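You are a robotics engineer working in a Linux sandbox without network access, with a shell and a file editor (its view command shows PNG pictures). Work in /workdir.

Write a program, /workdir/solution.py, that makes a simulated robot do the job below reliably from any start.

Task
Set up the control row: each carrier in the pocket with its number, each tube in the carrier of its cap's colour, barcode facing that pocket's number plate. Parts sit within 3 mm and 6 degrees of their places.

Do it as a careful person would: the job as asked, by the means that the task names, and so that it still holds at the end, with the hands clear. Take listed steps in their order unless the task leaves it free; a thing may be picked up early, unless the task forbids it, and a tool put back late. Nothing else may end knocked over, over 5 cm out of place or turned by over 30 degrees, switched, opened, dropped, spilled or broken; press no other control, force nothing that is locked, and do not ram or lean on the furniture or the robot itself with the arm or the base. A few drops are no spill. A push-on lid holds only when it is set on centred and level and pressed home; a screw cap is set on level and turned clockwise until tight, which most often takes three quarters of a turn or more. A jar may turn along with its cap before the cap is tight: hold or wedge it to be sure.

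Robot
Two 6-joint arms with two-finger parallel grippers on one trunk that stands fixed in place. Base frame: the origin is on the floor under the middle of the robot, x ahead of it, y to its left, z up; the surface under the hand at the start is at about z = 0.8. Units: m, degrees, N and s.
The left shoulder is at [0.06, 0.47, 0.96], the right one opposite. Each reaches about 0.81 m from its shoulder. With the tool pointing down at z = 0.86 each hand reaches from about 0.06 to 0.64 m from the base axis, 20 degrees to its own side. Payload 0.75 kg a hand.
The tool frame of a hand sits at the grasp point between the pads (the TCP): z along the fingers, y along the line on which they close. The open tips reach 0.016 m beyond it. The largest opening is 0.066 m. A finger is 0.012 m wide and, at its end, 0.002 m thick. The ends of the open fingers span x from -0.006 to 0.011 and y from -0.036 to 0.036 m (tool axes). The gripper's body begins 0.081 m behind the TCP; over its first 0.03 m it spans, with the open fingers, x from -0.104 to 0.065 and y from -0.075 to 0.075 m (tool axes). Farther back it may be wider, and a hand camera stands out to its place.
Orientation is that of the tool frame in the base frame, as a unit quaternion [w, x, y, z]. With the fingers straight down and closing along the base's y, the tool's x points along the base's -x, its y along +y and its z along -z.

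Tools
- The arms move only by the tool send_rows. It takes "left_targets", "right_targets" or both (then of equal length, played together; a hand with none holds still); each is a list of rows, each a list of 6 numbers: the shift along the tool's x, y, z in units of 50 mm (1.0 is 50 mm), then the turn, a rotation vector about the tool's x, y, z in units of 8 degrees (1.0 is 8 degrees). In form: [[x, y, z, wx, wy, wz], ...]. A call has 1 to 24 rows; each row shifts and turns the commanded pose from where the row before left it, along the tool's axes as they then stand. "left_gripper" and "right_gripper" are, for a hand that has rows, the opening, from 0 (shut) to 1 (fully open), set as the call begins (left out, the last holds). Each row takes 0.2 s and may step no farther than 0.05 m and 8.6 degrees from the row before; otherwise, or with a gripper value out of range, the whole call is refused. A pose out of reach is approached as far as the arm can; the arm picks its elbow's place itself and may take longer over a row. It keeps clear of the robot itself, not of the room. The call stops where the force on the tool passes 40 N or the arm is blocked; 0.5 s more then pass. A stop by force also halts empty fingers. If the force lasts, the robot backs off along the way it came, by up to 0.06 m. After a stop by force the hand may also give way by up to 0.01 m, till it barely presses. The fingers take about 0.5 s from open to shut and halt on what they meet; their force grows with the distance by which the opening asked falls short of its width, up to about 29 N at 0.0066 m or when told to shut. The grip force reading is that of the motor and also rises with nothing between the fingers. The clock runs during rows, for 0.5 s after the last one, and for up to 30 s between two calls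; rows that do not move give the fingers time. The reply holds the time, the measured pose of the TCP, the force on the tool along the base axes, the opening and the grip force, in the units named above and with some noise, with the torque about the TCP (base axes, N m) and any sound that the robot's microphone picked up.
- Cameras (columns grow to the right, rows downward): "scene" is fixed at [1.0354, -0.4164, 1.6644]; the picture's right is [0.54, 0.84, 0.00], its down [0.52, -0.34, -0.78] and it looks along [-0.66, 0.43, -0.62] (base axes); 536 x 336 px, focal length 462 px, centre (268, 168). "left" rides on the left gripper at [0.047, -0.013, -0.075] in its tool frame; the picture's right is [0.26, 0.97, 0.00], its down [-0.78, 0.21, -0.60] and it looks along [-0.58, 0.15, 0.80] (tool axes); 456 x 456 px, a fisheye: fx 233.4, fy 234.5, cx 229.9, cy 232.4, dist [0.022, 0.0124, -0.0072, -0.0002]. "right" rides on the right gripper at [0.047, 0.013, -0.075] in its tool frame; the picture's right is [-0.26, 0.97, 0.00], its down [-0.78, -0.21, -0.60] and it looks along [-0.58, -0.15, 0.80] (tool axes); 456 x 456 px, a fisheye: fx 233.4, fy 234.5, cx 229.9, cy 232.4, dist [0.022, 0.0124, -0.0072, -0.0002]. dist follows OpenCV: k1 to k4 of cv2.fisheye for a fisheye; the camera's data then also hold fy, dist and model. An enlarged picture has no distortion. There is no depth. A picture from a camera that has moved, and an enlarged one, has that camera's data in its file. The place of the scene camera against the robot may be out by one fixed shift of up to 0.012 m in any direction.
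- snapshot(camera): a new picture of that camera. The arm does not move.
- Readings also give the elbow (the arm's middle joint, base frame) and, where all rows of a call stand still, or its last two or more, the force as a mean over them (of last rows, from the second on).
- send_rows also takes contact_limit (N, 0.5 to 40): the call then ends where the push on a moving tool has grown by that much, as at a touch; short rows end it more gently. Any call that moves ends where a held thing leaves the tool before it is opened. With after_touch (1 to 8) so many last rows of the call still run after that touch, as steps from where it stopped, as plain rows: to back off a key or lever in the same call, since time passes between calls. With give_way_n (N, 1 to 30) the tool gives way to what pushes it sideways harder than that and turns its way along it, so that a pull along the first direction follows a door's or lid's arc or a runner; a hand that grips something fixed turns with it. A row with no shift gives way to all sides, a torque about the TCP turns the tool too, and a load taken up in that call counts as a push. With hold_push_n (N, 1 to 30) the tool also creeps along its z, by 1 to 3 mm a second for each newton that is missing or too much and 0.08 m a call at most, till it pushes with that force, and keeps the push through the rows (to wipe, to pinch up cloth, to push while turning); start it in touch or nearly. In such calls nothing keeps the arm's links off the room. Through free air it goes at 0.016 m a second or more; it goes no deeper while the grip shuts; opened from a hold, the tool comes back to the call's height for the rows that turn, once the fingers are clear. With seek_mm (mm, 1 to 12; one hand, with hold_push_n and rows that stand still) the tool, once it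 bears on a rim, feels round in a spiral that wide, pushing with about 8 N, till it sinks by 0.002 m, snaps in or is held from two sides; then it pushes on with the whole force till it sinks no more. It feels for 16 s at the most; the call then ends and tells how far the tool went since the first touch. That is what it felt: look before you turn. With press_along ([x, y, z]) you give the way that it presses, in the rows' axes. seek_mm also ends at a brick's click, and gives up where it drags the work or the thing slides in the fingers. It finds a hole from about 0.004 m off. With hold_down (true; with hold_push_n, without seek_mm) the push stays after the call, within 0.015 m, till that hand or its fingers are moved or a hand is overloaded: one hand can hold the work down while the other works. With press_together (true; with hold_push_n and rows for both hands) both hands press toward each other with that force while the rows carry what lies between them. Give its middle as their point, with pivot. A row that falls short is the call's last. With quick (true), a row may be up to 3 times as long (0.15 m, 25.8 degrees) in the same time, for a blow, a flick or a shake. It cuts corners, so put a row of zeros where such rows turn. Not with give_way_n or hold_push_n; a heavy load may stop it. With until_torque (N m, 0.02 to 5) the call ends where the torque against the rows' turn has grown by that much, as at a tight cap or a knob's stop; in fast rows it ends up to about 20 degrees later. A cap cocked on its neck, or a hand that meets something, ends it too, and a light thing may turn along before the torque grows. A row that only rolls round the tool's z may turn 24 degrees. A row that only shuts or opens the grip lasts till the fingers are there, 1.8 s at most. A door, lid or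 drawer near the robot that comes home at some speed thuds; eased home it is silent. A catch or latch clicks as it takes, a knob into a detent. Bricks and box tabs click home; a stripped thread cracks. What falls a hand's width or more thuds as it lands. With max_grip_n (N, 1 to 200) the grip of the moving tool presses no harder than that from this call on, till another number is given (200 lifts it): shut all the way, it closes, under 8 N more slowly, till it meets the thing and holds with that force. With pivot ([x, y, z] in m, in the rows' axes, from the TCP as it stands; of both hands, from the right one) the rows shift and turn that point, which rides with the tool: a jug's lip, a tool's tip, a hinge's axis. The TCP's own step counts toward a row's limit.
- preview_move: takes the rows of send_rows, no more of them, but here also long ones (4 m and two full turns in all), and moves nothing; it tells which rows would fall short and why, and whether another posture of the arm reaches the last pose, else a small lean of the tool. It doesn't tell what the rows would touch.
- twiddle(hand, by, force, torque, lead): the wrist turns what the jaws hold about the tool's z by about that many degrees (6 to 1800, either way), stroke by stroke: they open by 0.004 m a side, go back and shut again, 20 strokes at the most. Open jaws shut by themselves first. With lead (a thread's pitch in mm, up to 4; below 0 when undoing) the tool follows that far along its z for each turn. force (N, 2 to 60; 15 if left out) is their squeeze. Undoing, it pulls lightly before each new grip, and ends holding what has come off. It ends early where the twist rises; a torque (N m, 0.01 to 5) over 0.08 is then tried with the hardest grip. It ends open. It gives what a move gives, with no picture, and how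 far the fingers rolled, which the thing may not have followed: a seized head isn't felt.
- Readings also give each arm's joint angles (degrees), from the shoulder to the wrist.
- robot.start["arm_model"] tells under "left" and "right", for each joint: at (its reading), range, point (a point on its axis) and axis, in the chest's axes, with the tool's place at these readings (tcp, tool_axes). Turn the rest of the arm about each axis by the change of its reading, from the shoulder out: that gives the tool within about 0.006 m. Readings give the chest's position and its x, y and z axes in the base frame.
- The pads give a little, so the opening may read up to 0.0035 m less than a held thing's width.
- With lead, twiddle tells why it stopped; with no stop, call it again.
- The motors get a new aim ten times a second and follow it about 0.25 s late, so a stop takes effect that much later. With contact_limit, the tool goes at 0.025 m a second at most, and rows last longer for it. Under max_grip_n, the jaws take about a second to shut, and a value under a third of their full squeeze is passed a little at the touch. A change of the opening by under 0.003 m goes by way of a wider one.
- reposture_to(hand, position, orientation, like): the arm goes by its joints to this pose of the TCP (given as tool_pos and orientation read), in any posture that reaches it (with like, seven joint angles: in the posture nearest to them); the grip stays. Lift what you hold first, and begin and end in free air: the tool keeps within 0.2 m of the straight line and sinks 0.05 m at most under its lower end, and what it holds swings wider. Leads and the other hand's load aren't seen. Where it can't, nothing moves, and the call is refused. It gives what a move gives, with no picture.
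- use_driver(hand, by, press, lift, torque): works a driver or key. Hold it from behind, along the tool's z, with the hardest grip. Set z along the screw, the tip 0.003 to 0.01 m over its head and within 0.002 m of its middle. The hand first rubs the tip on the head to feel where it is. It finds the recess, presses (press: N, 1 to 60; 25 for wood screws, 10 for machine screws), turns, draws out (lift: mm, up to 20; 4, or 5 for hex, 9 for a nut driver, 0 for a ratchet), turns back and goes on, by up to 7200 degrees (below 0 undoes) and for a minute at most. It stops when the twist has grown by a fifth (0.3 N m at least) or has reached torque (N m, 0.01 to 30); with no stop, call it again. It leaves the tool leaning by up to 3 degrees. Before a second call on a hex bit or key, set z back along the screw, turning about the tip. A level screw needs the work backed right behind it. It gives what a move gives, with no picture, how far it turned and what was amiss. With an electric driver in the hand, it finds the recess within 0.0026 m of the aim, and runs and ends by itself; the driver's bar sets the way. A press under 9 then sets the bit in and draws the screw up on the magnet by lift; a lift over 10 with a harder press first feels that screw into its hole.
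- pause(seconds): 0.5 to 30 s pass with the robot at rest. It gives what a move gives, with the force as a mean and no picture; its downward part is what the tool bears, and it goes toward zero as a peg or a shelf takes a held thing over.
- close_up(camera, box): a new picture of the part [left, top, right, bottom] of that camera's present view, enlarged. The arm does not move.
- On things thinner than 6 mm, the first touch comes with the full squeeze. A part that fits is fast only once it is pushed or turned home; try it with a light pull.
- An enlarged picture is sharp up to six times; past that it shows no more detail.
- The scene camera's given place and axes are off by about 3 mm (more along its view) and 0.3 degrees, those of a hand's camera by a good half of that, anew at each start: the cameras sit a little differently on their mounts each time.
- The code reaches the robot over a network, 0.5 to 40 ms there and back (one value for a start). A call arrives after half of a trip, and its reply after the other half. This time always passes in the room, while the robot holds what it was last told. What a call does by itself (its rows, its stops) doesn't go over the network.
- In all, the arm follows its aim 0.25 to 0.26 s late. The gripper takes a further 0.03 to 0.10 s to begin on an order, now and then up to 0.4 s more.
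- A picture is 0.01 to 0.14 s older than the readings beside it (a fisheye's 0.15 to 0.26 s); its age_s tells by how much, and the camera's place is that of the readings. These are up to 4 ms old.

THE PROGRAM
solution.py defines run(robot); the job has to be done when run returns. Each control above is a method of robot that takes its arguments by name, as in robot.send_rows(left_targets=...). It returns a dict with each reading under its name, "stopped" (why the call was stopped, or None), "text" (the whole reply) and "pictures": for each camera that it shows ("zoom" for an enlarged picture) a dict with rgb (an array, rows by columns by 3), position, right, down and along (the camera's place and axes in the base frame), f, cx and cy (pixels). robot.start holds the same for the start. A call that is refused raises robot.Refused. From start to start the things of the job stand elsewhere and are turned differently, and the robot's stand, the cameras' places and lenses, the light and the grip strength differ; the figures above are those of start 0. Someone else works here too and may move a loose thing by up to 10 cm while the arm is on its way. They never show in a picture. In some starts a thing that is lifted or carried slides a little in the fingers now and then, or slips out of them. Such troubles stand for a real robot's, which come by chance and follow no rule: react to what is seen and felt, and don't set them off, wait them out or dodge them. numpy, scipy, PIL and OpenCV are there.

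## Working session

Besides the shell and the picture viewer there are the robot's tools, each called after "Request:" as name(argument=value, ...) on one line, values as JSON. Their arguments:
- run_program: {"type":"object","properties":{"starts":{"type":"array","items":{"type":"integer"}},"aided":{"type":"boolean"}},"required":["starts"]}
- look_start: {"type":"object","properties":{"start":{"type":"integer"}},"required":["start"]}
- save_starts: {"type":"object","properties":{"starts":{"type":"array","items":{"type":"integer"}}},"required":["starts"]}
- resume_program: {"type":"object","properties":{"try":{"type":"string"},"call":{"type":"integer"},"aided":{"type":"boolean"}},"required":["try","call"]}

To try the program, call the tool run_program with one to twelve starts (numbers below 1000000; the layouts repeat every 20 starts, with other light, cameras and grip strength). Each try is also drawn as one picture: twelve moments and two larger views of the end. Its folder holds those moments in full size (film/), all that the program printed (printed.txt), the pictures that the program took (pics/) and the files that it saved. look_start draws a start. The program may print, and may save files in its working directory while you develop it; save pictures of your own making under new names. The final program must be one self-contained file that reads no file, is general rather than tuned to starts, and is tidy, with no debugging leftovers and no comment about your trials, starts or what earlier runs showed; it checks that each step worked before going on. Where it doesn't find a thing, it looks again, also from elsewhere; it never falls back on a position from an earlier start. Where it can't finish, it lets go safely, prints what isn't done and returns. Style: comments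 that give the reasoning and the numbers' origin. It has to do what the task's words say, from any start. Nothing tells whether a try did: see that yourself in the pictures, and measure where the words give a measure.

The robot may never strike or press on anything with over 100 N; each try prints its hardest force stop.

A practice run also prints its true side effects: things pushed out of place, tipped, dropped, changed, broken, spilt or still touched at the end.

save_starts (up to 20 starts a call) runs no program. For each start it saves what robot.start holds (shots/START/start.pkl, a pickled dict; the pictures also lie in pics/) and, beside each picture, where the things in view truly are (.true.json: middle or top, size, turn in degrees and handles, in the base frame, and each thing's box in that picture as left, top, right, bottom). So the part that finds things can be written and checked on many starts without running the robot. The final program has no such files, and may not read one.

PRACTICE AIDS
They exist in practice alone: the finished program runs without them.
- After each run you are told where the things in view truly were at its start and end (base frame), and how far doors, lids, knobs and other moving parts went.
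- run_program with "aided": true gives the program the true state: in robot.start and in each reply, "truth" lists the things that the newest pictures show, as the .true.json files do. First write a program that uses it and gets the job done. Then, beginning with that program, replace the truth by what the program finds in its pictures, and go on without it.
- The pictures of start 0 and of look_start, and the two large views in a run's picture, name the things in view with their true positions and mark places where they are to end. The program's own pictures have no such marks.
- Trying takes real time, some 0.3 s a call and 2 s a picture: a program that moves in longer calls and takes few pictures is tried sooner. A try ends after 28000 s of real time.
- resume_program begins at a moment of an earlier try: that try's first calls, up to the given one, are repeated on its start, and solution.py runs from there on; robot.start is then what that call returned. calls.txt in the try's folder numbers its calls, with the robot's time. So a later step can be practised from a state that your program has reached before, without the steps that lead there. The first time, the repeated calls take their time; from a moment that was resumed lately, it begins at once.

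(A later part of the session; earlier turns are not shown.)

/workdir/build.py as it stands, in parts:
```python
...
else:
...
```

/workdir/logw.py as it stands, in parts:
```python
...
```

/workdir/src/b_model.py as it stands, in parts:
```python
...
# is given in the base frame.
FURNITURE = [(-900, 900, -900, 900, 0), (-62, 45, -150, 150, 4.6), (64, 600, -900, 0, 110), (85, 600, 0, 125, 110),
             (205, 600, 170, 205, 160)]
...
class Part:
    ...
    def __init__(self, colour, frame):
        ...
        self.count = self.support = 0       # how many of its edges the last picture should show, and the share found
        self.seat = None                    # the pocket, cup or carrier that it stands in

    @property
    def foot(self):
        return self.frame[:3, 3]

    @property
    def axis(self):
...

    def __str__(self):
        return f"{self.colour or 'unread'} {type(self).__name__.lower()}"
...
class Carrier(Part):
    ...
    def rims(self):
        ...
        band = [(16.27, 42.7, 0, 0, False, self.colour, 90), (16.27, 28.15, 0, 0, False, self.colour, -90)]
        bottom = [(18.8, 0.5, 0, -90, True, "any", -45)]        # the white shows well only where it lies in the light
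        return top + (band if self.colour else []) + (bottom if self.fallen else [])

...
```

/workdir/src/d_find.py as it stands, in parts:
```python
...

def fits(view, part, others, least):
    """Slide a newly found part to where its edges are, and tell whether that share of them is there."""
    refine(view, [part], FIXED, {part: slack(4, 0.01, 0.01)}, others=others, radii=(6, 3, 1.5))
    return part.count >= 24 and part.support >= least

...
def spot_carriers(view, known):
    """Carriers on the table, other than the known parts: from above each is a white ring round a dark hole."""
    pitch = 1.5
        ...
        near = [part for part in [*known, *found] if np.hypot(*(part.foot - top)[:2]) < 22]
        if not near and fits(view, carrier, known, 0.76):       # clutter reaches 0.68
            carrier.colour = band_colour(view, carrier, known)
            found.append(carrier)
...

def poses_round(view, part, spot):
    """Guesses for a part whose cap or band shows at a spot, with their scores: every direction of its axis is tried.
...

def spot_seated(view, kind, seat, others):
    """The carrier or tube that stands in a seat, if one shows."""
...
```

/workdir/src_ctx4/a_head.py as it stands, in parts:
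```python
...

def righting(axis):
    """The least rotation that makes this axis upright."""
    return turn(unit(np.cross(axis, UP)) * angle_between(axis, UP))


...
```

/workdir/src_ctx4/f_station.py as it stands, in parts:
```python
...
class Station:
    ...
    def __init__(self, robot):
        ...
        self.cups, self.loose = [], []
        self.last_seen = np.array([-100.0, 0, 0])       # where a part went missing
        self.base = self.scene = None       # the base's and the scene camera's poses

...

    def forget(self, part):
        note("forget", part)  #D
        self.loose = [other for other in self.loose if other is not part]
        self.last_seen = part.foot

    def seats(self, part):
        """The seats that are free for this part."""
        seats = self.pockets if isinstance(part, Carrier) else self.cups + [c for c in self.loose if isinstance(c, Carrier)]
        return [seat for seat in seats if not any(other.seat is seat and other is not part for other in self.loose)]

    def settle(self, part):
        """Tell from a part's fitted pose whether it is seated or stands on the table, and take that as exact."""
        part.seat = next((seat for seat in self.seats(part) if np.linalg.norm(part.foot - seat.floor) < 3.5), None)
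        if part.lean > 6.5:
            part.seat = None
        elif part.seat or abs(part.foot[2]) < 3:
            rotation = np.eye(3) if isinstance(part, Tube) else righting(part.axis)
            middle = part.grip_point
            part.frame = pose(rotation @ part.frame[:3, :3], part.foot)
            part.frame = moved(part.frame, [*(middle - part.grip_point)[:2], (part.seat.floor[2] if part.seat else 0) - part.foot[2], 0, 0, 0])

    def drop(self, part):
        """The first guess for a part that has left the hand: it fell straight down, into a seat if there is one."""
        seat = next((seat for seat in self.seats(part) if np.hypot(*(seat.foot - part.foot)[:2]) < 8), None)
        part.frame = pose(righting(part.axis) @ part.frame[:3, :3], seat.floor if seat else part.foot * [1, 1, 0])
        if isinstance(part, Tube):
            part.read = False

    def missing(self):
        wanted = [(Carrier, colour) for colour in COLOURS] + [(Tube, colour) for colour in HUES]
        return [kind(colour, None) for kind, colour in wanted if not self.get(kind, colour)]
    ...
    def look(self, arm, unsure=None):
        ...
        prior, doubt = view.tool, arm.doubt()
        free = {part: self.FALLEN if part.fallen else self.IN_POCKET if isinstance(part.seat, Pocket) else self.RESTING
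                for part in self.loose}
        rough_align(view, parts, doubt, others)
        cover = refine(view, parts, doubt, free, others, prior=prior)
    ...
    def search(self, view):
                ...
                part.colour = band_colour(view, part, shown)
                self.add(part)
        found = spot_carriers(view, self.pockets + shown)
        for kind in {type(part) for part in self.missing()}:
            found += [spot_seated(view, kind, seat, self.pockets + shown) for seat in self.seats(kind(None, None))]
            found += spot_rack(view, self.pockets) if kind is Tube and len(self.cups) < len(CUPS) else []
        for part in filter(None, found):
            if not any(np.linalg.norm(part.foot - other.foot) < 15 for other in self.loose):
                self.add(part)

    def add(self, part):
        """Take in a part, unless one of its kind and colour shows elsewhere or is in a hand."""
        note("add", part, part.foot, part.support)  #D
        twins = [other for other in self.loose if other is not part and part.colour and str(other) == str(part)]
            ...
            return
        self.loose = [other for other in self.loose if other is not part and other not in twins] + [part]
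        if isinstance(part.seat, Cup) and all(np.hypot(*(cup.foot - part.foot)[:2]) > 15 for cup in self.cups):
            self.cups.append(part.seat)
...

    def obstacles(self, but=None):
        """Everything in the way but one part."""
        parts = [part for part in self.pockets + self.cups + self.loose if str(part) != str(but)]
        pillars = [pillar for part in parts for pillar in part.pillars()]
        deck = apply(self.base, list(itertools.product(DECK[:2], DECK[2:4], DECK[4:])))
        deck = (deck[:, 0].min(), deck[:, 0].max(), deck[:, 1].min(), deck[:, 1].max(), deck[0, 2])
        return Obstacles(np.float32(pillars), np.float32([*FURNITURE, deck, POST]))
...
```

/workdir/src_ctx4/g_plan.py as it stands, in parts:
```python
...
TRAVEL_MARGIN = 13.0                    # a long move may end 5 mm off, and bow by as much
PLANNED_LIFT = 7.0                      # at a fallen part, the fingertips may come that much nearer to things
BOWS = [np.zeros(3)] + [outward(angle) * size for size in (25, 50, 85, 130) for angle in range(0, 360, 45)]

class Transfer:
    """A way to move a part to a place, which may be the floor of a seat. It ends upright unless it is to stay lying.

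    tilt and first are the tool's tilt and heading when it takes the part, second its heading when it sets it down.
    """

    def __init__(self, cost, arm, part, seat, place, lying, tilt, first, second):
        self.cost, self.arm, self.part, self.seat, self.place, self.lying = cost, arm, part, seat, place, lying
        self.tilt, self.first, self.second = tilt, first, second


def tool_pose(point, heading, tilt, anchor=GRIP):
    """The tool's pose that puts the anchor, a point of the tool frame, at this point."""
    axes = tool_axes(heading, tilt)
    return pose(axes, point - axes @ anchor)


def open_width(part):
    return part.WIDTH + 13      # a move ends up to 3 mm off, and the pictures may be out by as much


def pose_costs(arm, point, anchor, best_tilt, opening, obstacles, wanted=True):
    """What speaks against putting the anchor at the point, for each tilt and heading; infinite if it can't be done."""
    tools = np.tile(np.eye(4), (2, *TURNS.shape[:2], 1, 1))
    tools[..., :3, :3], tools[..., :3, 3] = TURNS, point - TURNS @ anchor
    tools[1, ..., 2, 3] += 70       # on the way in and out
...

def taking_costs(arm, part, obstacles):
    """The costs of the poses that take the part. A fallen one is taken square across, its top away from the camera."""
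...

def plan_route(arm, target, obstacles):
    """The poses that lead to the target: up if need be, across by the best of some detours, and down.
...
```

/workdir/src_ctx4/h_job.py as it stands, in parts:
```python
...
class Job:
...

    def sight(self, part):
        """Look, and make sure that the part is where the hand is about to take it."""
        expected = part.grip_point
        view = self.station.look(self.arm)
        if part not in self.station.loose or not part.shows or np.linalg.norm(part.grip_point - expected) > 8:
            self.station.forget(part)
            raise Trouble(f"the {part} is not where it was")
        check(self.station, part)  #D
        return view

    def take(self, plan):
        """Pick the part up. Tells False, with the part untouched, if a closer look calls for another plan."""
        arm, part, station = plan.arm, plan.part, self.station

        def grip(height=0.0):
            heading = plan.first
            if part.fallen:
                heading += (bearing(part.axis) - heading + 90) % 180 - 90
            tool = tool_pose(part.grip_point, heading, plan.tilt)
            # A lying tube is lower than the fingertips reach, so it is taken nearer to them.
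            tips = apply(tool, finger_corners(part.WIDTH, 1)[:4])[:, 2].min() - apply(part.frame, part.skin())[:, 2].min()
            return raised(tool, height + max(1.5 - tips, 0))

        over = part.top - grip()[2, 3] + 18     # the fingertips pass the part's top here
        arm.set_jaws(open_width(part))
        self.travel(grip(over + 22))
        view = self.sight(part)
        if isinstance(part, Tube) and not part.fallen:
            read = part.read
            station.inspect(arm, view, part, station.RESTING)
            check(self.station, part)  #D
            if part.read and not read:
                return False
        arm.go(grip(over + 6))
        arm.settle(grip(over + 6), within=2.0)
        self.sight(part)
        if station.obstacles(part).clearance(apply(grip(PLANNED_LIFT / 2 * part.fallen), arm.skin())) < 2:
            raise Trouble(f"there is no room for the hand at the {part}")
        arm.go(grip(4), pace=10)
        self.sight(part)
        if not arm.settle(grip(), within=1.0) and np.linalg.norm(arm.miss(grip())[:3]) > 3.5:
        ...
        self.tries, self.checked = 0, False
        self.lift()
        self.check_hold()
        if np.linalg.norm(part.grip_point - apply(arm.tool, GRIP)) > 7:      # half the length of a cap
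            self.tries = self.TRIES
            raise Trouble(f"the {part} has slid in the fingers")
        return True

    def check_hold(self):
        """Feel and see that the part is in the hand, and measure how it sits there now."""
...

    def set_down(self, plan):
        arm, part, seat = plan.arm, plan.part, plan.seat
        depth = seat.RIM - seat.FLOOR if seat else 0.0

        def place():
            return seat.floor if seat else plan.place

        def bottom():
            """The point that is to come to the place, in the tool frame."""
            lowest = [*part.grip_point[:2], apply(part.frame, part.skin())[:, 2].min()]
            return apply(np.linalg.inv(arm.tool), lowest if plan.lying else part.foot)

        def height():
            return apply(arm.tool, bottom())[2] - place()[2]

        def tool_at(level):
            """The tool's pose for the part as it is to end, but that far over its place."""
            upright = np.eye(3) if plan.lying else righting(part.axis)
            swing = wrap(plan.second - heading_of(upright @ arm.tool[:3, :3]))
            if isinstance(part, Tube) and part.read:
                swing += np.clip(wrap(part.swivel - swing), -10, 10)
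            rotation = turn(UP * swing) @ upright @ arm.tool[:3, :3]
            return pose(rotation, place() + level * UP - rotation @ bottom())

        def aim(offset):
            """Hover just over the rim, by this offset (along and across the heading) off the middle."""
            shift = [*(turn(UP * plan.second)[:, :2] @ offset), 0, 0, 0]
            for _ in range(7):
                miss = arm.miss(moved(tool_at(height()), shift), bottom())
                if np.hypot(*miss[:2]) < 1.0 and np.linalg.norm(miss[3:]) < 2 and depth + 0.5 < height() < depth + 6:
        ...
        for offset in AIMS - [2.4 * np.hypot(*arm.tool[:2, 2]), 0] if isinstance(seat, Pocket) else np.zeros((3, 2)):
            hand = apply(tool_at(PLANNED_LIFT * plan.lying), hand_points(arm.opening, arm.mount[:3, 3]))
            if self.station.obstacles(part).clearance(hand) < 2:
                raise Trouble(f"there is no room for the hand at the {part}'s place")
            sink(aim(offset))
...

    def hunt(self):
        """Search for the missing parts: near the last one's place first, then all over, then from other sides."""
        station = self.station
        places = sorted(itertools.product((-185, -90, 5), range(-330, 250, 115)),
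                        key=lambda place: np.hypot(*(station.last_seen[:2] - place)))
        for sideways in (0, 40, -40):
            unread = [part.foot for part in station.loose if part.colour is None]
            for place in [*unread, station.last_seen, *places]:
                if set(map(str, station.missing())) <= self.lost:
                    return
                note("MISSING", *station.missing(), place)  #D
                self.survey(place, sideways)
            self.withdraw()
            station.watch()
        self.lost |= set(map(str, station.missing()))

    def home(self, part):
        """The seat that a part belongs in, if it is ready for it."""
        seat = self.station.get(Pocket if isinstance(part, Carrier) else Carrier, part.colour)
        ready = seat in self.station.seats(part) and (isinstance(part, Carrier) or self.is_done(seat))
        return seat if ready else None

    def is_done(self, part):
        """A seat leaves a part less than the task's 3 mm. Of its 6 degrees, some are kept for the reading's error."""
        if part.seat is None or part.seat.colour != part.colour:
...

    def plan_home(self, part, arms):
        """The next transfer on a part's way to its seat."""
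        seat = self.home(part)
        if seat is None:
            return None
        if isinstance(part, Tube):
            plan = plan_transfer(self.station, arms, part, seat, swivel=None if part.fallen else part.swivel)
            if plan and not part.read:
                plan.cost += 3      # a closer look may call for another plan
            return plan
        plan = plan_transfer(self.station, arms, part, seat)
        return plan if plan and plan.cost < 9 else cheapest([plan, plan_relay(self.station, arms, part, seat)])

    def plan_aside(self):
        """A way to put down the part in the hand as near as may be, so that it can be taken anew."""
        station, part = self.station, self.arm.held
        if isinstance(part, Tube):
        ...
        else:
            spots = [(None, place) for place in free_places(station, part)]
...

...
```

View /workdir/v/a.png

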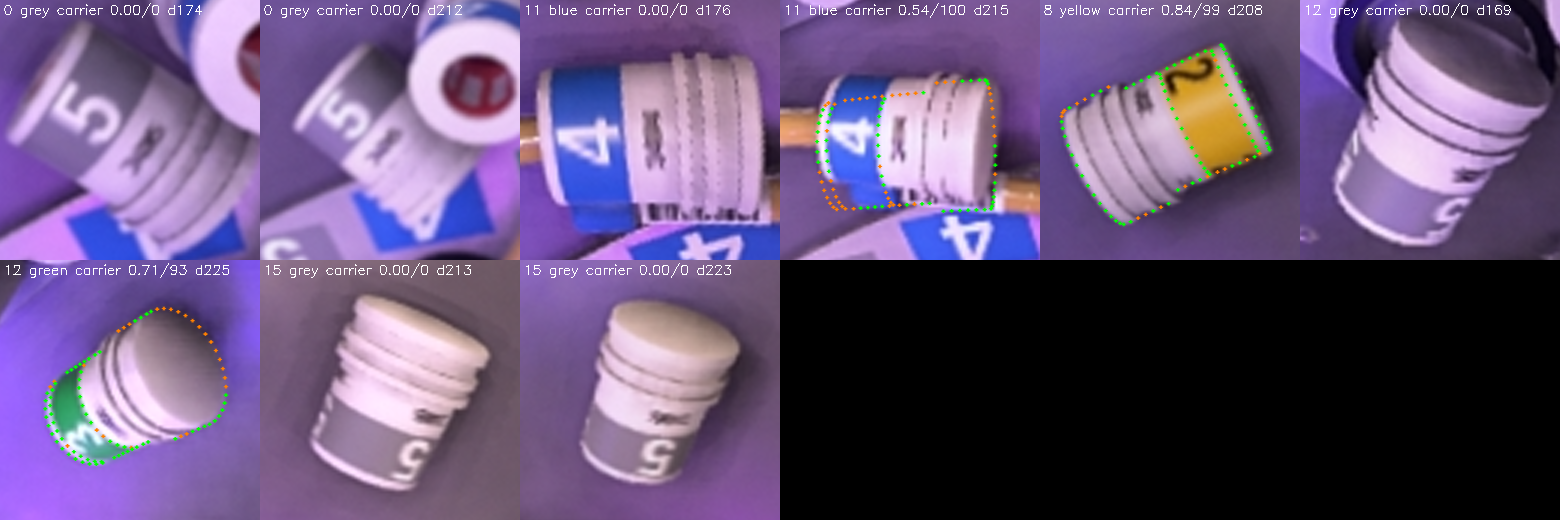

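```bash
cd /workdir; python3 - <<'E'
from ed import *
sub('b_model.py','''        bottom = [(18.8, 0.5, 0, -90, True, "any", -45)]        # the white shows well only where it lies in the light
''','''        bottom = [(18.8, 0.3, 0, 0, False, "white", -90)]       # the foot is white only where it lies in the light
''')
between('d_find.py','def poses_round(','def spot_seated(','''def poses_round(view, part, spot, height):
    """Guesses for a part whose side shows at a spot, that far from its foot, with their scores.

    Every direction of its axis is tried. A roll about the line of sight leaves the same edges in view, so
    they are worked out once for each slant.
    """
    sight, image, guesses = unit(view.eye - spot), cv2.GaussianBlur(view.rgb, (0, 0), 1.2), []
    rolls = turn(np.arange(0, 360, 8)[:, None] * sight).transpose(0, 2, 1)
    for slant in range(30, 151, 12):
        rotation = righting(sight).T @ turn([0, slant, 0])
        part.frame = pose(rotation, spot - rotation @ [-0.4 * part.WIDTH, 0, height])
        rows = part.edges(view.eye)
        rows = rows[~view.hidden(rows[:, :3], [part], np.zeros(len(rows)), fingers=False)]
        across = unit(np.cross(rows[:, 3:6], sight))
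        across *= 2.5 * np.sign((across * rows[:, 6:9]).sum(1, keepdims=True))
        # Each guess slides along the line of sight till it rests about as high as the row's plate.
        lowest = ((apply(part.frame, part.skin()) - spot) @ rolls)[..., 2].min(1)
        spots = spot + sight * (3 - lowest - spot[2])[:, None] / sight[2]
        inner, outer = (view.sample(view.project((rows[:, :3] + side * across - spot) @ rolls + spots[:, None]), image)
                        for side in (-1, 1))
        scores = np.tanh(edge_drop(inner - outer, rows[:, 9].astype(int)) / 40).mean(1)
        k = scores.argmax()
        guesses.append((scores[k], pose(rolls[k].T, spots[k]) @ pose(position=-spot) @ part.frame))
    return guesses


def spot_fallen(view, kind, colour, others):
    """A part that has left the hand and may now lie, lean or stand anywhere, if it shows.

    The search starts from spots of its colour. Grey is too like the table, so there it starts from the white.
    """
    pitch, patch = 2.0, np.array(list(itertools.product((-1, 0, 1), (-1, 0, 1), [0])))
    rgb, grid = plan_view(view, kind.WIDTH, WORK_AREA, pitch)
    image, size = (rgb[..., 1] / 255, 10) if colour == "grey" else (tint(rgb, colour), 6)
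    spots = peaks(ring_mean(image, 0, size, pitch) - ring_mean(image, 2.3 * size, 3.3 * size, pitch), grid, 0.06, 60)
    spots = spots[view.inside(view.project(spots), 12) & ~view.hidden(spots, others)
                  & (np.linalg.norm(spots - view.eye, axis=1) < 1.3 * view.focal[0])]       # at least 0.77 pixels a mm
    if colour == "grey":
        spots, height = [spot + 5 * step for spot in spots[:6] for step in patch], 16.0
    else:
        spots = [spot for spot in spots if colour_name(view.sample(view.project(spot + 3 * patch)) + 8) == colour][:12]
        height = kind.GRIP_HEIGHT
    guesses = [guess for spot in spots for guess in poses_round(view, kind(colour, None), spot, height)]
    parts = [kind(colour, frame) for _, frame in sorted(guesses, key=lambda guess: -guess[0])[:8]]
    for part, g in zip(parts, sorted(guesses, key=lambda guess: -guess[0])): part.score = g[0]  #D
    parts = [part for part in parts if refind(view, part, slack(2.5, 4, 5), others) and -4 < part.bottom < 55
             and colour_of(view, part, others) == colour and abs(unit(view.eye - part.grip_point) @ part.axis) < 0.9]
    return max(parts, key=lambda part: part.count * (part.support - 0.6), default=None)


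''')
E
sed -i "s/        for _,c,k in todo:/        for _,c,k in [d for d in todo if sys.argv[1] in d[2]]:/" t_f1.py; export OMP_NUM_THREADS=1 OPENBLAS_NUM_THREADS=1; time python3 t_f1.py carrier; python3 t_f2.py "r['m'] is not None and r['sup']>.6 and (r['tilt']>50 or err(r)>15)" 3 x
```

```text
time 2.4460022802706116
0 blueC [-101  -18   23] 0 - 91/85(2,1) 88/67(2,1) 94/67(1,3) - 84/81(1,1) 87/82(1,1) 90/86(3,3)
0 greyC [-82 -52  20] 100 - - - -
8 greyC [-40 -81  28] 0 92/73(1,1) - - - - -
8 yellowC [-125  178   18] 95 65/92(6,2) - - 86/98(3,2)
11 blueC [-93 -57  18] 94 78/99(2,4) 76/97(4,-2) - 82/93(3,3) - -
11 greyC [  2 -80  38] 0 - - - 96/73(1,1) 96/74(4,0)
12 greenC [ -93 -177   18] 95 69/87(9,1) - -
12 greyC [  19 -124   29] 74 86/79(2,0) - - 82/83(5,-1)
15 greyC [-106  153   18] 95 - - - 81/85(1,-0) 78/83(1,-1)
15 redC [-379  613 -782] 95 
16 blueC [-70 -34  27] 18 79/116(1,-0) 71/118(2,-1) 79/119(2,1) 85/113(4,1) 83/114(1,0) 74/115(1,0)
16 greyC [-76 105  23] 0 - - - -
10
real	2m41.777s
user	4m8.872s
sys	0m29.456s
```

View /workdir/v/a.png

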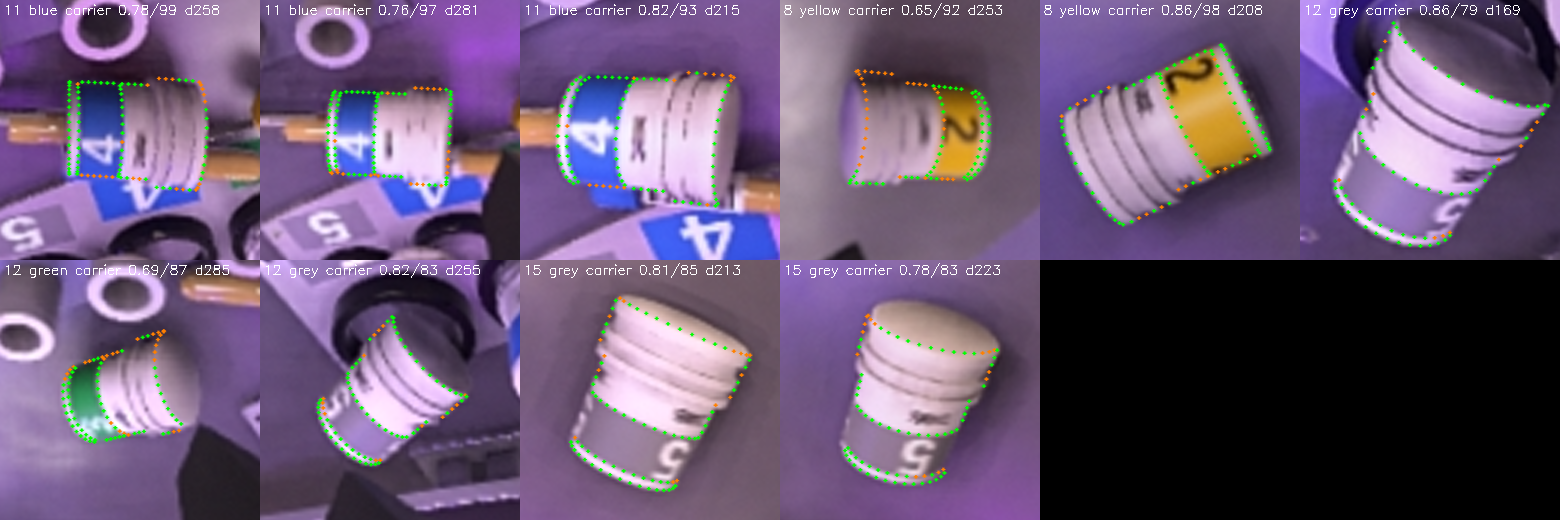

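```bash
cd /workdir; cat t_plan.py; python3 - <<'E'
from ed import *
# geometry
sub('a_head.py','''def righting(axis):
    """The least rotation that makes this axis upright."""
    return turn(unit(np.cross(axis, UP)) * angle_between(axis, UP))
''','''def aligning(axis, goal):
    """The least rotation that turns one direction into another."""
    return turn(unit(np.cross(axis, goal)) * angle_between(axis, goal))
''')
sub('d_find.py','righting(sight).T @','aligning(UP, sight) @')
sub('d_find.py','''    return max(parts, key=lambda part: part.count * (part.support - 0.6), default=None)
''','''    best = max(parts, key=lambda part: part.evidence, default=None)
    return best if best and best.evidence > 14 else None        # plates and digits reach 13
''')
sub('b_model.py','''    def __str__(self):''','''    @property
    def evidence(self):
        return self.count * (self.support - 0.55)

    def __str__(self):''')
sub('b_model.py','''        self.seat = None                    # the pocket, cup or carrier that it stands in
''','''        self.seat = None                    # the pocket, cup or carrier that it stands in
        self.steady = False                 # whether it stands in a seat or on the table, which fixes its height
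''')
sub('b_model.py','''FURNITURE = [(-900, 900, -900, 900, 0), (-62, 45, -150, 150, 4.6), (64,''','''PLATE = (-62, 45, -150, 150, 4.6)
FURNITURE = [(-900, 900, -900, 900, 0), PLATE, (64,''')
sub('d_find.py','''def fits(view, part, others, least):
    """Slide a newly found part to where its edges are, and tell whether that share of them is there."""
    refine(view, [part], FIXED, {part: slack(4, 0.01, 0.01)}, others=others, radii=(6, 3, 1.5))
''','''def fits(view, part, others, least, level=True):
    """Slide a newly found part to where its edges are, and tell whether that share of them is there."""
    refine(view, [part], FIXED, {part: slack(4, 0.01, 0.01) if level else slack(4, 5, 3)}, others=others, radii=(6, 3, 1.5))
''')
sub('d_find.py','''        if not near and fits(view, carrier, known, 0.76):       # clutter reaches 0.68
''','''        beside = max(PLATE[0] - top[0], abs(top[1]) - PLATE[3]) > 17      # else it may stand on the plate or a ring
        if not near and fits(view, carrier, known, 0.76, beside) and carrier.foot[2] > -3:      # clutter reaches 0.68
''')
sub('d_find.py','"""Carriers on the table, other than','"""Upright carriers, other than')
# station
between('f_station.py','    def forget(self, part):','    def missing(self):','''    def forget(self, part):
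        note("forget", part)  #D
        self.loose = [other for other in self.loose if other is not part]
        self.strayed[str(part)] = part.grip_point

    def seats(self, part):
        """The seats for this kind of part that no other is in."""
        seats = self.pockets if isinstance(part, Carrier) else self.cups + [c for c in self.loose if isinstance(c, Carrier)]
        return [seat for seat in seats if not any(other.seat is seat and other is not part for other in self.loose)]

    def settle(self, part):
        """Tell from a part's fitted pose whether it is seated or stands on the table, and take that as exact."""
        upright = part.lean < 6.5
        part.seat = next((seat for seat in self.seats(part) if upright and np.linalg.norm(part.foot - seat.floor) < 3.5), None)
        part.steady = bool(part.seat) or (upright and -4 < part.foot[2] < PLATE[4] / 2)
        if part.steady:
            middle = part.grip_point
            if not (isinstance(part, Tube) and part.seat):      # only a seated tube can lean
                part.frame = pose(aligning(part.axis, UP) @ part.frame[:3, :3], part.foot)
            height = part.seat.floor[2] if part.seat else 0
            part.frame = moved(part.frame, [*(middle - part.grip_point)[:2], height - part.foot[2], 0, 0, 0])

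    def drop(self, part):
        """The first guess for a part that has left the hand: it fell straight down, into a seat if there is one."""
        seat = next((seat for seat in self.seats(part) if np.hypot(*(seat.foot - part.foot)[:2]) < 8), None)
        part.frame = moved(part.frame, [*(seat.floor - part.foot if seat else -part.bottom * UP), 0, 0, 0])
        if isinstance(part, Tube):
            part.read = False

''')
sub('f_station.py','''        self.last_seen = np.array([-100.0, 0, 0])       # where a part went missing
''','''        self.strayed = {}       # by name, where parts that have gone missing were last
''')
sub('f_station.py','''        free = {part: self.FALLEN if part.fallen else self.IN_POCKET if isinstance(part.seat, Pocket) else self.RESTING
                for part in self.loose}
''','''        free = {part: self.IN_POCKET if isinstance(part.seat, Pocket) else self.RESTING if part.steady else self.FALLEN
                for part in self.loose}
''')
sub('f_station.py','''                self.add(part)

    def add(self, part):''','''                self.add(part)
        for part in self.missing():
            if str(part) in self.strayed:
                part = spot_fallen(view, type(part), part.colour, self.pockets + self.cups + shown)
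                if part:
                    self.add(part)

    def add(self, part):''')
sub('f_station.py','''        self.loose = [other for other in self.loose if other is not part and other not in twins] + [part]
''','''        twins += [other for other in self.loose if other.colour is None and np.linalg.norm(other.foot - part.foot) < 15]
        self.loose = [other for other in self.loose if other is not part and other not in twins] + [part]
        self.strayed.pop(str(part), None)
''')
sub('f_station.py','''        pillars = [pillar for part in parts for pillar in part.pillars()]
''','''        pillars = [pillar for part in parts for pillar in part.pillars()]
        pillars += [(*place[:2], 90, Tube.HEIGHT + 10) for place in self.strayed.values()]      # it may stand anywhere near
''')
sub('f_station.py','''        note("add", part, part.foot, part.support)  #D''','''        note("add", part, part.foot, part.lean, part.count, part.support)  #D
        check(self, part)  #D''')
E
```

```text
exec(open('/workdir/dv2.py').read())
def mkstation(i):
    class R: start=pickle.load(open(f'/workdir/shots/{i}/start.pkl','rb'))
    j=Job(R); s=j.station; T=truth(i); o=origin(T); s.base=pose(position=-o)
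    for a in s.arms: a.base=s.base
    s.loose=[p for p in true_parts(T) if not isinstance(p,Pocket) and p.colour in COLOURS]
    s.cups=[Cup((-150,y)) for y in (-54,-98,-142,-186)]
    for p in s.loose: s.settle(p)
    return j,s
if __name__=='__main__':
  for i in map(int,sys.argv[1:]):
    j,s=mkstation(i); t0=time.time(); out=[]
    for p in s.loose:
        if isinstance(p,Tube): p.frame=p.frame@pose(turn(UP*({'red':-40,'yellow':-125,'green':-80,'blue':-155}[p.colour]-90))); p.read=True
    for k in range(14):
        p=j.next_transfer()
        if p is None: break
        for a in s.arms: a.parked=a is not p.arm
        out.append(f"{str(p.part)[:3]}{type(p.part).__name__[0]}{p.arm.side[0]}{'' if p.seat else '*'}({p.cost:.0f},{p.tilt})")
        sw=p.second-p.first
        if isinstance(p.part,Tube): sw+=np.clip(wrap(p.part.swivel-sw),-10,10)
        p.part.frame=pose(turn(UP*sw)@p.part.frame[:3,:3],p.place); s.settle(p.part)
    print(i,f'{time.time()-t0:.0f}s',' '.join(out),'LEFT',[str(p) for p in s.loose if not j.is_done(p)])
```

```bash
cd /workdir; python3 - <<'E'
from ed import *
sub('f_station.py','''        pillars += [(*place[:2], 90, Tube.HEIGHT + 10) for place in self.strayed.values()]      # it may stand anywhere near
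''','')
sub('f_station.py','''        self.strayed = {}       # by name, where parts that have gone missing were last
''','''        self.strayed = {}       # where each part that has gone missing was last, by its name
''')
sub('f_station.py','''    def obstacles(self, but=None):''','''    def is_covered(self, seat, part):
        """Whether something that was dropped lies in this part's way into a seat."""
        pillars = [pillar for other in self.loose if other is not part and not other.steady for pillar in other.pillars()]
        return any(np.hypot(*(seat.foot[:2] - (x, y))) < radius + 0.6 * part.WIDTH and top > seat.foot[2] + seat.RIM - 2
                   for x, y, radius, top in pillars)

    def obstacles(self, but=None):''')
between('g_plan.py','PLANNED_LIFT = 7.0','BOWS =','''LEEWAY = 7.0                            # how much higher than its middle a lying part may be taken
''')
between('g_plan.py','class Transfer:','def tool_pose(','''class Transfer:
    """A way to bring a part to the pose of goal, which is another part of its kind.

    tilt and first are the tool's tilt and heading when it takes the part, second its heading when it sets it down.
    """

    def __init__(self, cost, arm, part, goal, tilt, first, second):
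        self.cost, self.arm, self.part, self.goal = cost, arm, part, goal
        self.tilt, self.first, self.second = tilt, first, second


def seated(part, seat):
    goal = type(part)(part.colour, pose(position=seat.floor))
    goal.seat = seat
    return goal


def placed(part, place, axis=UP):
    """The part as it would rest on the table with its axis this way, and its grip point over the place."""
    goal = type(part)(part.colour, pose(aligning(UP, axis), place - part.GRIP_HEIGHT * axis))
    goal.frame = raised(goal.frame, -goal.bottom)
    return goal


''')
between('g_plan.py','def taking_costs(','def plan_route(','''def grip_costs(arm, part, obstacles, wanted):
    """The costs of the poses that hold the part where it is. The jaws must close square across its axis."""
    skew = abs(outward(HEADINGS + 90) @ part.axis) / np.sin(np.radians(7))
    point, best_tilt = (part.grip_point + LEEWAY * UP, 0) if part.fallen else (part.grip_point, part.BEST_TILT)
    return pose_costs(arm, point, GRIP, best_tilt, open_width(part), obstacles, wanted & (skew < 1.3)) + part.fallen * skew ** 2


def plan_transfer(station, arms, part, goal, swivel=None):
    """The best way to bring a part to the goal, turned about the vertical by swivel if that is given."""
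    obstacles, best = station.obstacles(part), None
    # The tool keeps its angle to the part. So it tilts by as much as the part's lean along the heading changes.
    before, after = (np.degrees(np.arctan2(outward(HEADINGS) @ end.axis, end.axis[2])) for end in (part, goal))
    rows = np.arange(len(TILTS))
    later = rows[:, None, None] + np.round((before[:, None] - after) / (TILTS[1] - TILTS[0])).astype(int)
    change = wrap(HEADINGS - HEADINGS[:, None])
    if swivel is None:
        turning = (change / 150) ** 2
    else:
        # What is left of the turn takes another transfer. A barcode should face the camera on the way in.
        left = abs(wrap(change - swivel))
        turning = np.where(left <= 2.5, 0, 12 + left / 8) + (HEADINGS / 50) ** 4
    for arm in arms:
        if arm.held is part:
            unlike = ((TURNS - arm.tool[:3, :3]) ** 2).sum((-1, -2))
            first = np.where(unlike == unlike.min(), 0, np.inf)
        else:
            wanted = np.isin(later, rows).any(2) & ((TILTS[:, None] >= -12) | part.fallen)     # else the camera sees no side
            first = grip_costs(arm, part, obstacles, wanted)
        second = grip_costs(arm, goal, obstacles, np.isin(rows, later[np.isfinite(first)])[:, None])
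        second = np.where(np.isin(later, rows), second[np.clip(later, 0, rows[-1]), np.arange(len(HEADINGS))], np.inf)
        costs = first[:, :, None] + second + turning + 2 * arm.parked
        i, j, k = np.unravel_index(costs.argmin(), costs.shape)
        if costs[i, j, k] < (best.cost if best else np.inf):
            best = Transfer(costs[i, j, k], arm, part, goal, TILTS[i], HEADINGS[j], HEADINGS[k])
    return best


def free_places(station, part, room=58):
    """Places on the bare table in front of the row, with room for the hand."""
    places = np.array(list(itertools.product(range(-185, -84, 20), range(-300, 221, 20), [0.0])))
    others = [other.foot[:2] for other in station.cups + station.loose if other is not part]
    return places[np.linalg.norm(places[:, None, :2] - np.array(others), axis=2).min(1) > room]


def cheapest(plans):
    return min(filter(None, plans), key=lambda plan: plan.cost, default=None)


def stops(station, part):
    """Where a part could be put down on its way, to be taken anew. Both arms reach the middle of the table best."""
    shoulders = np.array([arm.shoulder for arm in station.arms])
    places = sorted((place for place in free_places(station, part) if np.hypot(*(place - part.foot)[:2]) > 25),
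                    key=lambda place: np.linalg.norm(shoulders - place, axis=1).max())
    if isinstance(part, Carrier):
        yield from (placed(part, place) for place in places[:4])
    elif part.fallen:
        yield from (seated(part, cup) for cup in station.seats(part) if cup in station.cups)
    if part.fallen:         # it can also be laid down so that it points in a handier way
        obstacles = station.obstacles(part)
        for place, angle in itertools.product(places[:30:6], range(0, 360, 30)):
            goal = placed(part, place, outward(angle))
            if goal.foot[0] > FRONT_EDGE + 40 and obstacles.clearance(apply(goal.frame, goal.skin()) + 3 * UP) > 2:
                yield goal


def plan_relay(station, arms, part, goal):
    """For a part that no one grip can bring all the way: the first leg."""
    plans = []
    for stop in stops(station, part):
        second = plan_transfer(station, station.arms, stop, goal)
        first = second and plan_transfer(station, arms, part, stop)
        if first:
            first.cost += second.cost + 5
            plans.append(first)
    return cheapest(plans)


''')
between('h_job.py','    def sight(self, part):','    def check_hold(self):','''    def sight(self, part):
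        """Look, and make sure that the part is where the hand is about to take it."""
        expected = part.grip_point
        view = self.station.look(self.arm, unsure=None if part.steady else part)
        if not part.shows:
            self.station.forget(part)
        if part not in self.station.loose or np.linalg.norm(part.grip_point - expected) > 8:
            raise Trouble(f"the {part} is not where it was")
        check(self.station, part)  #D
        return view

    def take(self, plan):
        """Pick the part up. Tells False, with the part untouched, if a closer look calls for another plan."""
        arm, part, station = plan.arm, plan.part, self.station

        def grip(height=0.0):
            axes = tool_axes(plan.first, plan.tilt)
            if part.fallen:
                axes = aligning(axes[:, 1], axes[:, 1] - part.axis * (part.axis @ axes[:, 1])) @ axes
            tool = pose(axes, part.grip_point - axes @ GRIP)
            # A lying tube is lower than the fingertips reach, so it is taken nearer to them.
            rise, _ = station.obstacles(part).passage(apply(tool, arm.skin())[None], 1.5)
            if rise[0] > LEEWAY:
                raise Trouble(f"there is no room for the hand at the {part}")
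            return raised(tool, height + rise[0])

        arm.set_jaws(open_width(part))
        over = part.top - grip()[2, 3] + 18     # the fingertips pass the part's top here
        self.travel(grip(over + 22))
        view = self.sight(part)
        if isinstance(part, Tube) and part.steady:
            read = part.read
            station.inspect(arm, view, part, station.RESTING)
            check(self.station, part)  #D
            if part.read and not read:
                return False
        arm.go(grip(over + 6))
        arm.settle(grip(over + 6), within=2.0)
        self.sight(part)
        arm.go(grip(4), pace=10)
        self.sight(part)
        if not arm.settle(grip(), within=1.0) and np.linalg.norm(arm.miss(grip())[:3]) > 3.5:
            raise Trouble(f"the hand does not get round the {part}")
        arm.set_jaws(0)
        note("SHUT", part, arm.opening, arm.miss(grip()))  #D
        if not arm.grips(part):
            raise Trouble(f"the fingers did not close on the {part}")
        hold = np.linalg.inv(arm.tool) @ part.frame
        arm.held, arm.hold, part.seat, part.steady = part, hold, None, False
        self.tries, self.checked = 0, False
        self.lift()
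        self.check_hold()
        if np.linalg.norm(apply(arm.hold - hold, part.GRIP_HEIGHT * UP)) > 7:       # half the length of a cap
            self.tries = self.TRIES
            raise Trouble(f"the {part} has slid in the fingers")
        return True

''')
between('h_job.py','    def set_down(self, plan):','        def aim(offset):','''    def set_down(self, plan):
        arm, part, goal, seat = plan.arm, plan.part, plan.goal, plan.goal.seat
        depth = seat.RIM - seat.FLOOR if seat else 0.0

        def lowest(part):
            return np.array([*part.grip_point[:2], part.bottom]) if goal.fallen else part.foot

        def place():
            return seat.floor if seat else lowest(goal)

        def bottom():
            """The point that is to come to the place, in the tool frame."""
            return apply(np.linalg.inv(arm.tool), lowest(part))

        def height():
            return (lowest(part) - place())[2]

        def tool_at(level):
            """The tool's pose for the part as it is to end, but that far over its place."""
            change = turn(UP * (plan.second - heading_of(arm.tool)))
            change = aligning(change @ part.axis, goal.axis) @ change
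            if seat and isinstance(part, Tube) and part.read:
                change = turn(UP * np.clip(wrap(180 - bearing(change @ part.frame[:3, 0])), -10, 10)) @ change
            rotation = change @ arm.tool[:3, :3]
            end = apply(pose(change, -change @ part.foot), apply(part.frame, part.skin()))
            ghost = type(part)(None, pose(change @ part.frame[:3, :3]))
            return pose(rotation, place() + level * UP - lowest(ghost) - rotation @ arm.hold[:3, 3])

''')
sub('h_job.py','''            end = apply(pose(change, -change @ part.foot), apply(part.frame, part.skin()))
            ghost = type(part)(None, pose(change @ part.frame[:3, :3]))
            return pose(rotation, place() + level * UP - lowest(ghost) - rotation @ arm.hold[:3, 3])
''','''            turned = type(part)(None, pose(rotation @ arm.hold[:3, :3], rotation @ arm.hold[:3, 3]))
            return pose(rotation, place() + level * UP - lowest(turned))
''')
sub('h_job.py','''            hand = apply(tool_at(PLANNED_LIFT * plan.lying), hand_points(arm.opening, arm.mount[:3, 3]))
            if self.station.obstacles(part).clearance(hand) < 2:
''','''            hand = apply(tool_at(LEEWAY * goal.fallen), hand_points(arm.opening, arm.mount[:3, 3]))
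            if self.station.obstacles(part).clearance(hand) < 2 or (seat and self.station.is_covered(seat, part)):
''')
sub('h_job.py','''        self.lift()
        station.look(arm, unsure=dropped)
''','''        self.lift()
        if dropped or station.strayed:      # it may stand anywhere, even on top of another
            arm.go(raised(arm.tool, max(130 - arm.tool[2, 3], 0)))
        station.look(arm, unsure=dropped)
''')
between('h_job.py','    def hunt(self):','    def is_done(','''    def hunt(self):
        """Search for the missing parts: where they were last, then all over, then from other sides."""
        station = self.station
        near = [place[:2] for place in station.strayed.values()] or [np.array([-100.0, 0])]
        places = sorted(itertools.product((-185, -90, 5), range(-330, 250, 115)), key=lambda place: np.hypot(*(near[-1] - place)))
        for sideways in (0, 40, -40):
            unread = [part.foot for part in station.loose if part.colour is None]
            for place in [*unread, *near, *places]:
                if set(map(str, station.missing())) <= self.lost:
                    return
                note("MISSING", *station.missing(), place)  #D
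                self.survey(place, sideways)
            self.withdraw()
            station.watch()
        self.lost |= set(map(str, station.missing()))
        station.strayed.clear()

    def home(self, part):
        """The seat that a part belongs in, if it is ready for it."""
        seat = self.station.get(Pocket if isinstance(part, Carrier) else Carrier, part.colour)
        ready = seat in self.station.seats(part) and (isinstance(part, Carrier) or self.is_done(seat))
        return seat if ready and not self.station.is_covered(seat, part) else None

''')
between('h_job.py','    def plan_home(self, part, arms):','    def next_transfer(self):','''    def plan_home(self, part, arms):
        """The next transfer on a part's way to its seat."""
        seat = self.home(part)
        if seat is None:
            return None
        goal = seated(part, seat)
        if isinstance(part, Tube) and not part.fallen:
            plan = plan_transfer(self.station, arms, part, goal, part.swivel)
            if plan and not part.read:
                plan.cost += 3      # a closer look may call for another plan
            return plan
        plan = plan_transfer(self.station, arms, part, goal)
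        return plan if plan and plan.cost < 9 else cheapest([plan, plan_relay(self.station, arms, part, goal)])

    def plan_aside(self):
        """A way to put down the part in the hand as near as may be, so that it can be taken anew."""
        station, part = self.station, self.arm.held
        obstacles = station.obstacles(part)
        places = sorted([part.grip_point * [1, 1, 0], *free_places(station, part)],
                        key=lambda place: np.hypot(*(place - part.grip_point)[:2]))[:30]
        if isinstance(part, Tube):
            seats = [seat for seat in station.seats(part) if seat in station.cups or seat.seat]
            goals = [seated(part, seat) for seat in sorted(seats, key=lambda seat: np.linalg.norm(seat.floor - part.foot))]
        else:
            goals = [placed(part, place) for place in places]
        goals += [placed(part, place, outward(bearing(part.axis))) for place in places if part.fallen]
        for goal in goals:
            if goal.seat or obstacles.clearance(apply(goal.frame, goal.skin()) + 2 * UP) > 1.5:
                plan = plan_transfer(station, [self.arm], part, goal)
                if plan and plan.cost < 14 + 14 * part.fallen:
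                    return plan
        return None

''')
sub('h_job.py','plan.arm.side, plan.seat, plan.place,','plan.arm.side, plan.goal.seat, plan.goal.foot, plan.goal.axis,')
E
sed -i "s/{'' if p.seat else '\*'}/{'' if p.goal.seat else '*'}/; s/p.place); s.settle/p.goal.foot); s.settle/" t_plan.py
cat > t_p2.py <<'E'
exec(open('/workdir/t_plan.py').read().split("if __name__")[0])
import multiprocessing as mp
def job(a):
    i,kind,k=a; j,s=mkstation(i); rnd=np.random.default_rng(100*i+k)
    c=COLOURS[k%4]
    for p in s.loose:
        if isinstance(p,Carrier) and (kind is Tube or p.colour!=c): p.frame=pose(position=(*POCKETS[p.colour],4.3)); s.settle(p)
    p=s.get(kind,c); p.seat=None; p.steady=False; ob=s.obstacles(p); ob.boxes[1,4]=ob.tops[len(ob.pillars)+1]=0
    while True:
        place=np.array([rnd.uniform(-135,-30),rnd.uniform(-170,120),0]); ang=rnd.uniform(-180,180)
        g=placed(p,place,outward(ang)); 
        if ob.clearance(apply(g.frame,g.skin())+UP*1)>.5: break
    p.frame=raised(g.frame,4.6*(max(place[0],g.foot[0])>-60))
    t0=time.time(); out=[]
    for n in range(4):
        q=j.plan_home(p,s.arms)
        if q is None: out.append('NONE'); break
        out.append(f"{q.arm.side[0]}{'cup' if isinstance(q.goal.seat,Cup) else 'home' if q.goal.seat else ('lay' if q.goal.fallen else 'stand')}({q.cost:.0f},t{q.tilt},{q.first},{q.second})")
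        p.frame=q.goal.frame; s.settle(p)
        if p.seat: break
    return f"{i} {p} {place[:2].round()} {ang:.0f} {time.time()-t0:.0f}s "+' '.join(out)
if __name__=='__main__':
    for l in mp.Pool(2).map(job,[(i,{'t':Tube,'c':Carrier}[sys.argv[1]],k) for i in (0,8,16) for k in range(int(sys.argv[2]))]): print(l)
E
export OMP_NUM_THREADS=1 OPENBLAS_NUM_THREADS=1; python3 t_plan.py 0 8 16; time python3 t_p2.py t 10;  time python3 t_p2.py c 6
```

```text
0 21s redCl(2,12) yelCl(0,12) greCl(1,24) bluCr(3,18) greCl*(7,12) greCr(2,18) greTr(3,30) bluTr(3,30) yelTr(4,42) redTl(7,42) LEFT []
8 39s bluCr(2,18) redCl(3,24) yelCl(3,30) greCl(6,36) greCl*(7,12) greCr(2,18) greTr(2,30) bluTr(2,30) yelTr(3,42) redTr(9,48) LEFT []
16 39s redCl(4,24) yelCl(3,30) greCl(6,36) bluCr(7,42) greCl*(9,12) greCr(4,30) bluTr(4,42) greTl(5,42) redTl(7,48) yelTl(7,48) LEFT []
0 red tube [-133.   66.] 149 8s lhome(14,t-24,150,-75)
0 yellow tube [-81. 106.] -128 6s lhome(10,t-24,-130,-65)
0 green tube [-108.  -83.] 113 4s NONE
0 blue tube [ -85. -124.] 84 9s rlay(25,t18,85,60) lhome(12,t-30,60,-25)
0 red tube [-127.    6.] -44 7s rhome(14,t-24,-45,35)
0 yellow tube [-50.  64.] 6 11s llay(21,t0,5,-120) lhome(10,t-30,-120,-65)
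0 green tube [-78. -70.] -47 6s rhome(12,t-30,-45,30)
0 blue tube [-69.  90.] 99 4s lhome(13,t-30,100,-20)
0 red tube [-101.  116.] -65 4s lhome(10,t-24,-65,-55)
0 yellow tube [-44. -87.] 37 9s rlay(24,t12,35,60) lhome(12,t-30,60,-20)
8 red tube [ -59. -148.] 152 12s rlay(23,t6,-30,30) lhome(11,t-30,-150,-65)
8 yellow tube [-90. 103.] 12 5s lhome(15,t-24,15,-25)
8 green tube [-123.   66.] -63 7s rhome(13,t-36,-65,20)
8 blue tube [-78. -23.] -39 6s rhome(15,t-24,-40,20)
8 red tube [-117.   78.] -170 6s lhome(10,t-30,-170,-70)
8 yellow tube [-94. -97.] -74 6s rhome(12,t-30,-75,20)
8 green tube [-89.  18.] -24 13s llay(25,t18,-25,-120) lhome(10,t-30,-120,-70)
8 blue tube [-62.  79.] -25 4s NONE
8 red tube [-90. -67.] 62 9s rlay(23,t12,60,60) lhome(12,t-30,60,-20)
8 yellow tube [-61.  63.] -118 6s rhome(15,t-30,-110,20)
16 red tube [-100.  120.] -80 8s llay(21,t0,-80,-120) lhome(10,t-30,-120,-55)
16 yellow tube [-111.   43.] 89 4s lhome(12,t-30,90,-10)
16 green tube [ -31. -128.] 112 3s NONE
16 blue tube [-63. -56.] -80 2s NONE
16 red tube [-38.  44.] -21 7s llay(29,t18,-15,-120) lhome(11,t-24,-120,-55)
16 yellow tube [-51. -87.] 108 3s lhome(19,t-42,100,-10)
16 green tube [-120.   15.] -84 4s rhome(15,t-36,-80,25)
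16 blue tube [-80. -58.] -86 3s NONE
16 red tube [-94. -58.] -86 4s rcup(22,t-24,-90,0)
16 yellow tube [-101.   74.] -28 7s llay(23,t6,-30,-120) lhome(11,t-24,-120,-60)
0 red carrier [-68. -92.] -165 21s rlay(20,t0,15,30) lhome(12,t-36,-150,-65)
0 yellow carrier [-81. 106.] -128 11s lhome(12,t-36,-130,-15)
0 green carrier [-108.  -83.] 113 21s rlay(26,t0,110,90) lhome(15,t-36,90,0)
0 blue carrier [ -74. -143.] -24 20s rlay(23,t-6,155,120) rhome(13,t-36,-60,15)
0 red carrier [-127.    6.] -44 23s llay(20,t18,-45,-120) lhome(11,t-36,-120,-65)
0 yellow carrier [-50.  64.] 6 23s llay(19,t0,5,-60) lhome(12,t-30,-60,-15)
8 red carrier [ -59. -148.] 152 24s rlay(21,t6,-30,30) lhome(12,t-36,-150,-65)
8 yellow carrier [-90. 103.] 12 11s lhome(18,t-24,20,-5)
8 green carrier [-123.   66.] -63 10s rhome(15,t-30,-65,10)
8 blue carrier [-78. -23.] -39 9s rhome(17,t-30,-45,5)
8 red carrier [-123.  -38.] -83 8s NONE
8 yellow carrier [-94. -97.] -74 11s rhome(17,t-24,-65,5)
16 red carrier [-100.  120.] -80 12s llay(19,t0,-80,-120) lhome(11,t-36,-120,-60)
16 yellow carrier [-111.   43.] 89 8s lhome(14,t-42,90,-15)
16 green carrier [ -31. -128.] 112 5s NONE
16 blue carrier [-63. -56.] -80 5s rhome(15,t-36,-80,15)
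16 red carrier [ -44. -125.] 55 15s rlay(26,t30,55,60) lhome(12,t-42,60,-60)
16 yellow carrier [-51. -87.] 108 7s lhome(18,t-48,105,-15)
real	1m35.422s
user	3m0.806s
sys	0m0.628s

real	2m4.843s
user	3m59.155s
sys	0m0.661s
```

```bash
cd /workdir; cat > p7.py <<'E'
def probe(robot):
    rnd=np.random.default_rng(int(1e4*abs(robot.start['left_tool_pos'][0]))+SEED)
    todo={f"{c} tube" for c in rnd.choice(list(HUES),2,replace=False)}|{f"{rnd.choice(COLOURS)} carrier"}
    class J(Job):
        def travel(self,target):
            arm=self.arm
            if arm.held and str(arm.held) in todo:
                todo.remove(str(arm.held))
                way=plan_route(arm,target,self.station.obstacles(arm.held)); k=max(1,min(len(way)-1,int(rnd.uniform(.25,.85)*len(way))))
                arm.follow(way[:k]); note('DROP',arm.held,arm.held.foot)
                arm.set_jaws(arm.held.WIDTH+6); arm.set_jaws(0); arm.follow(way[k:])
            else: Job.travel(self,target)
    J(robot).run()
SEED=0
E
python3 build.py p7.py
```

```text
1957 lines
```

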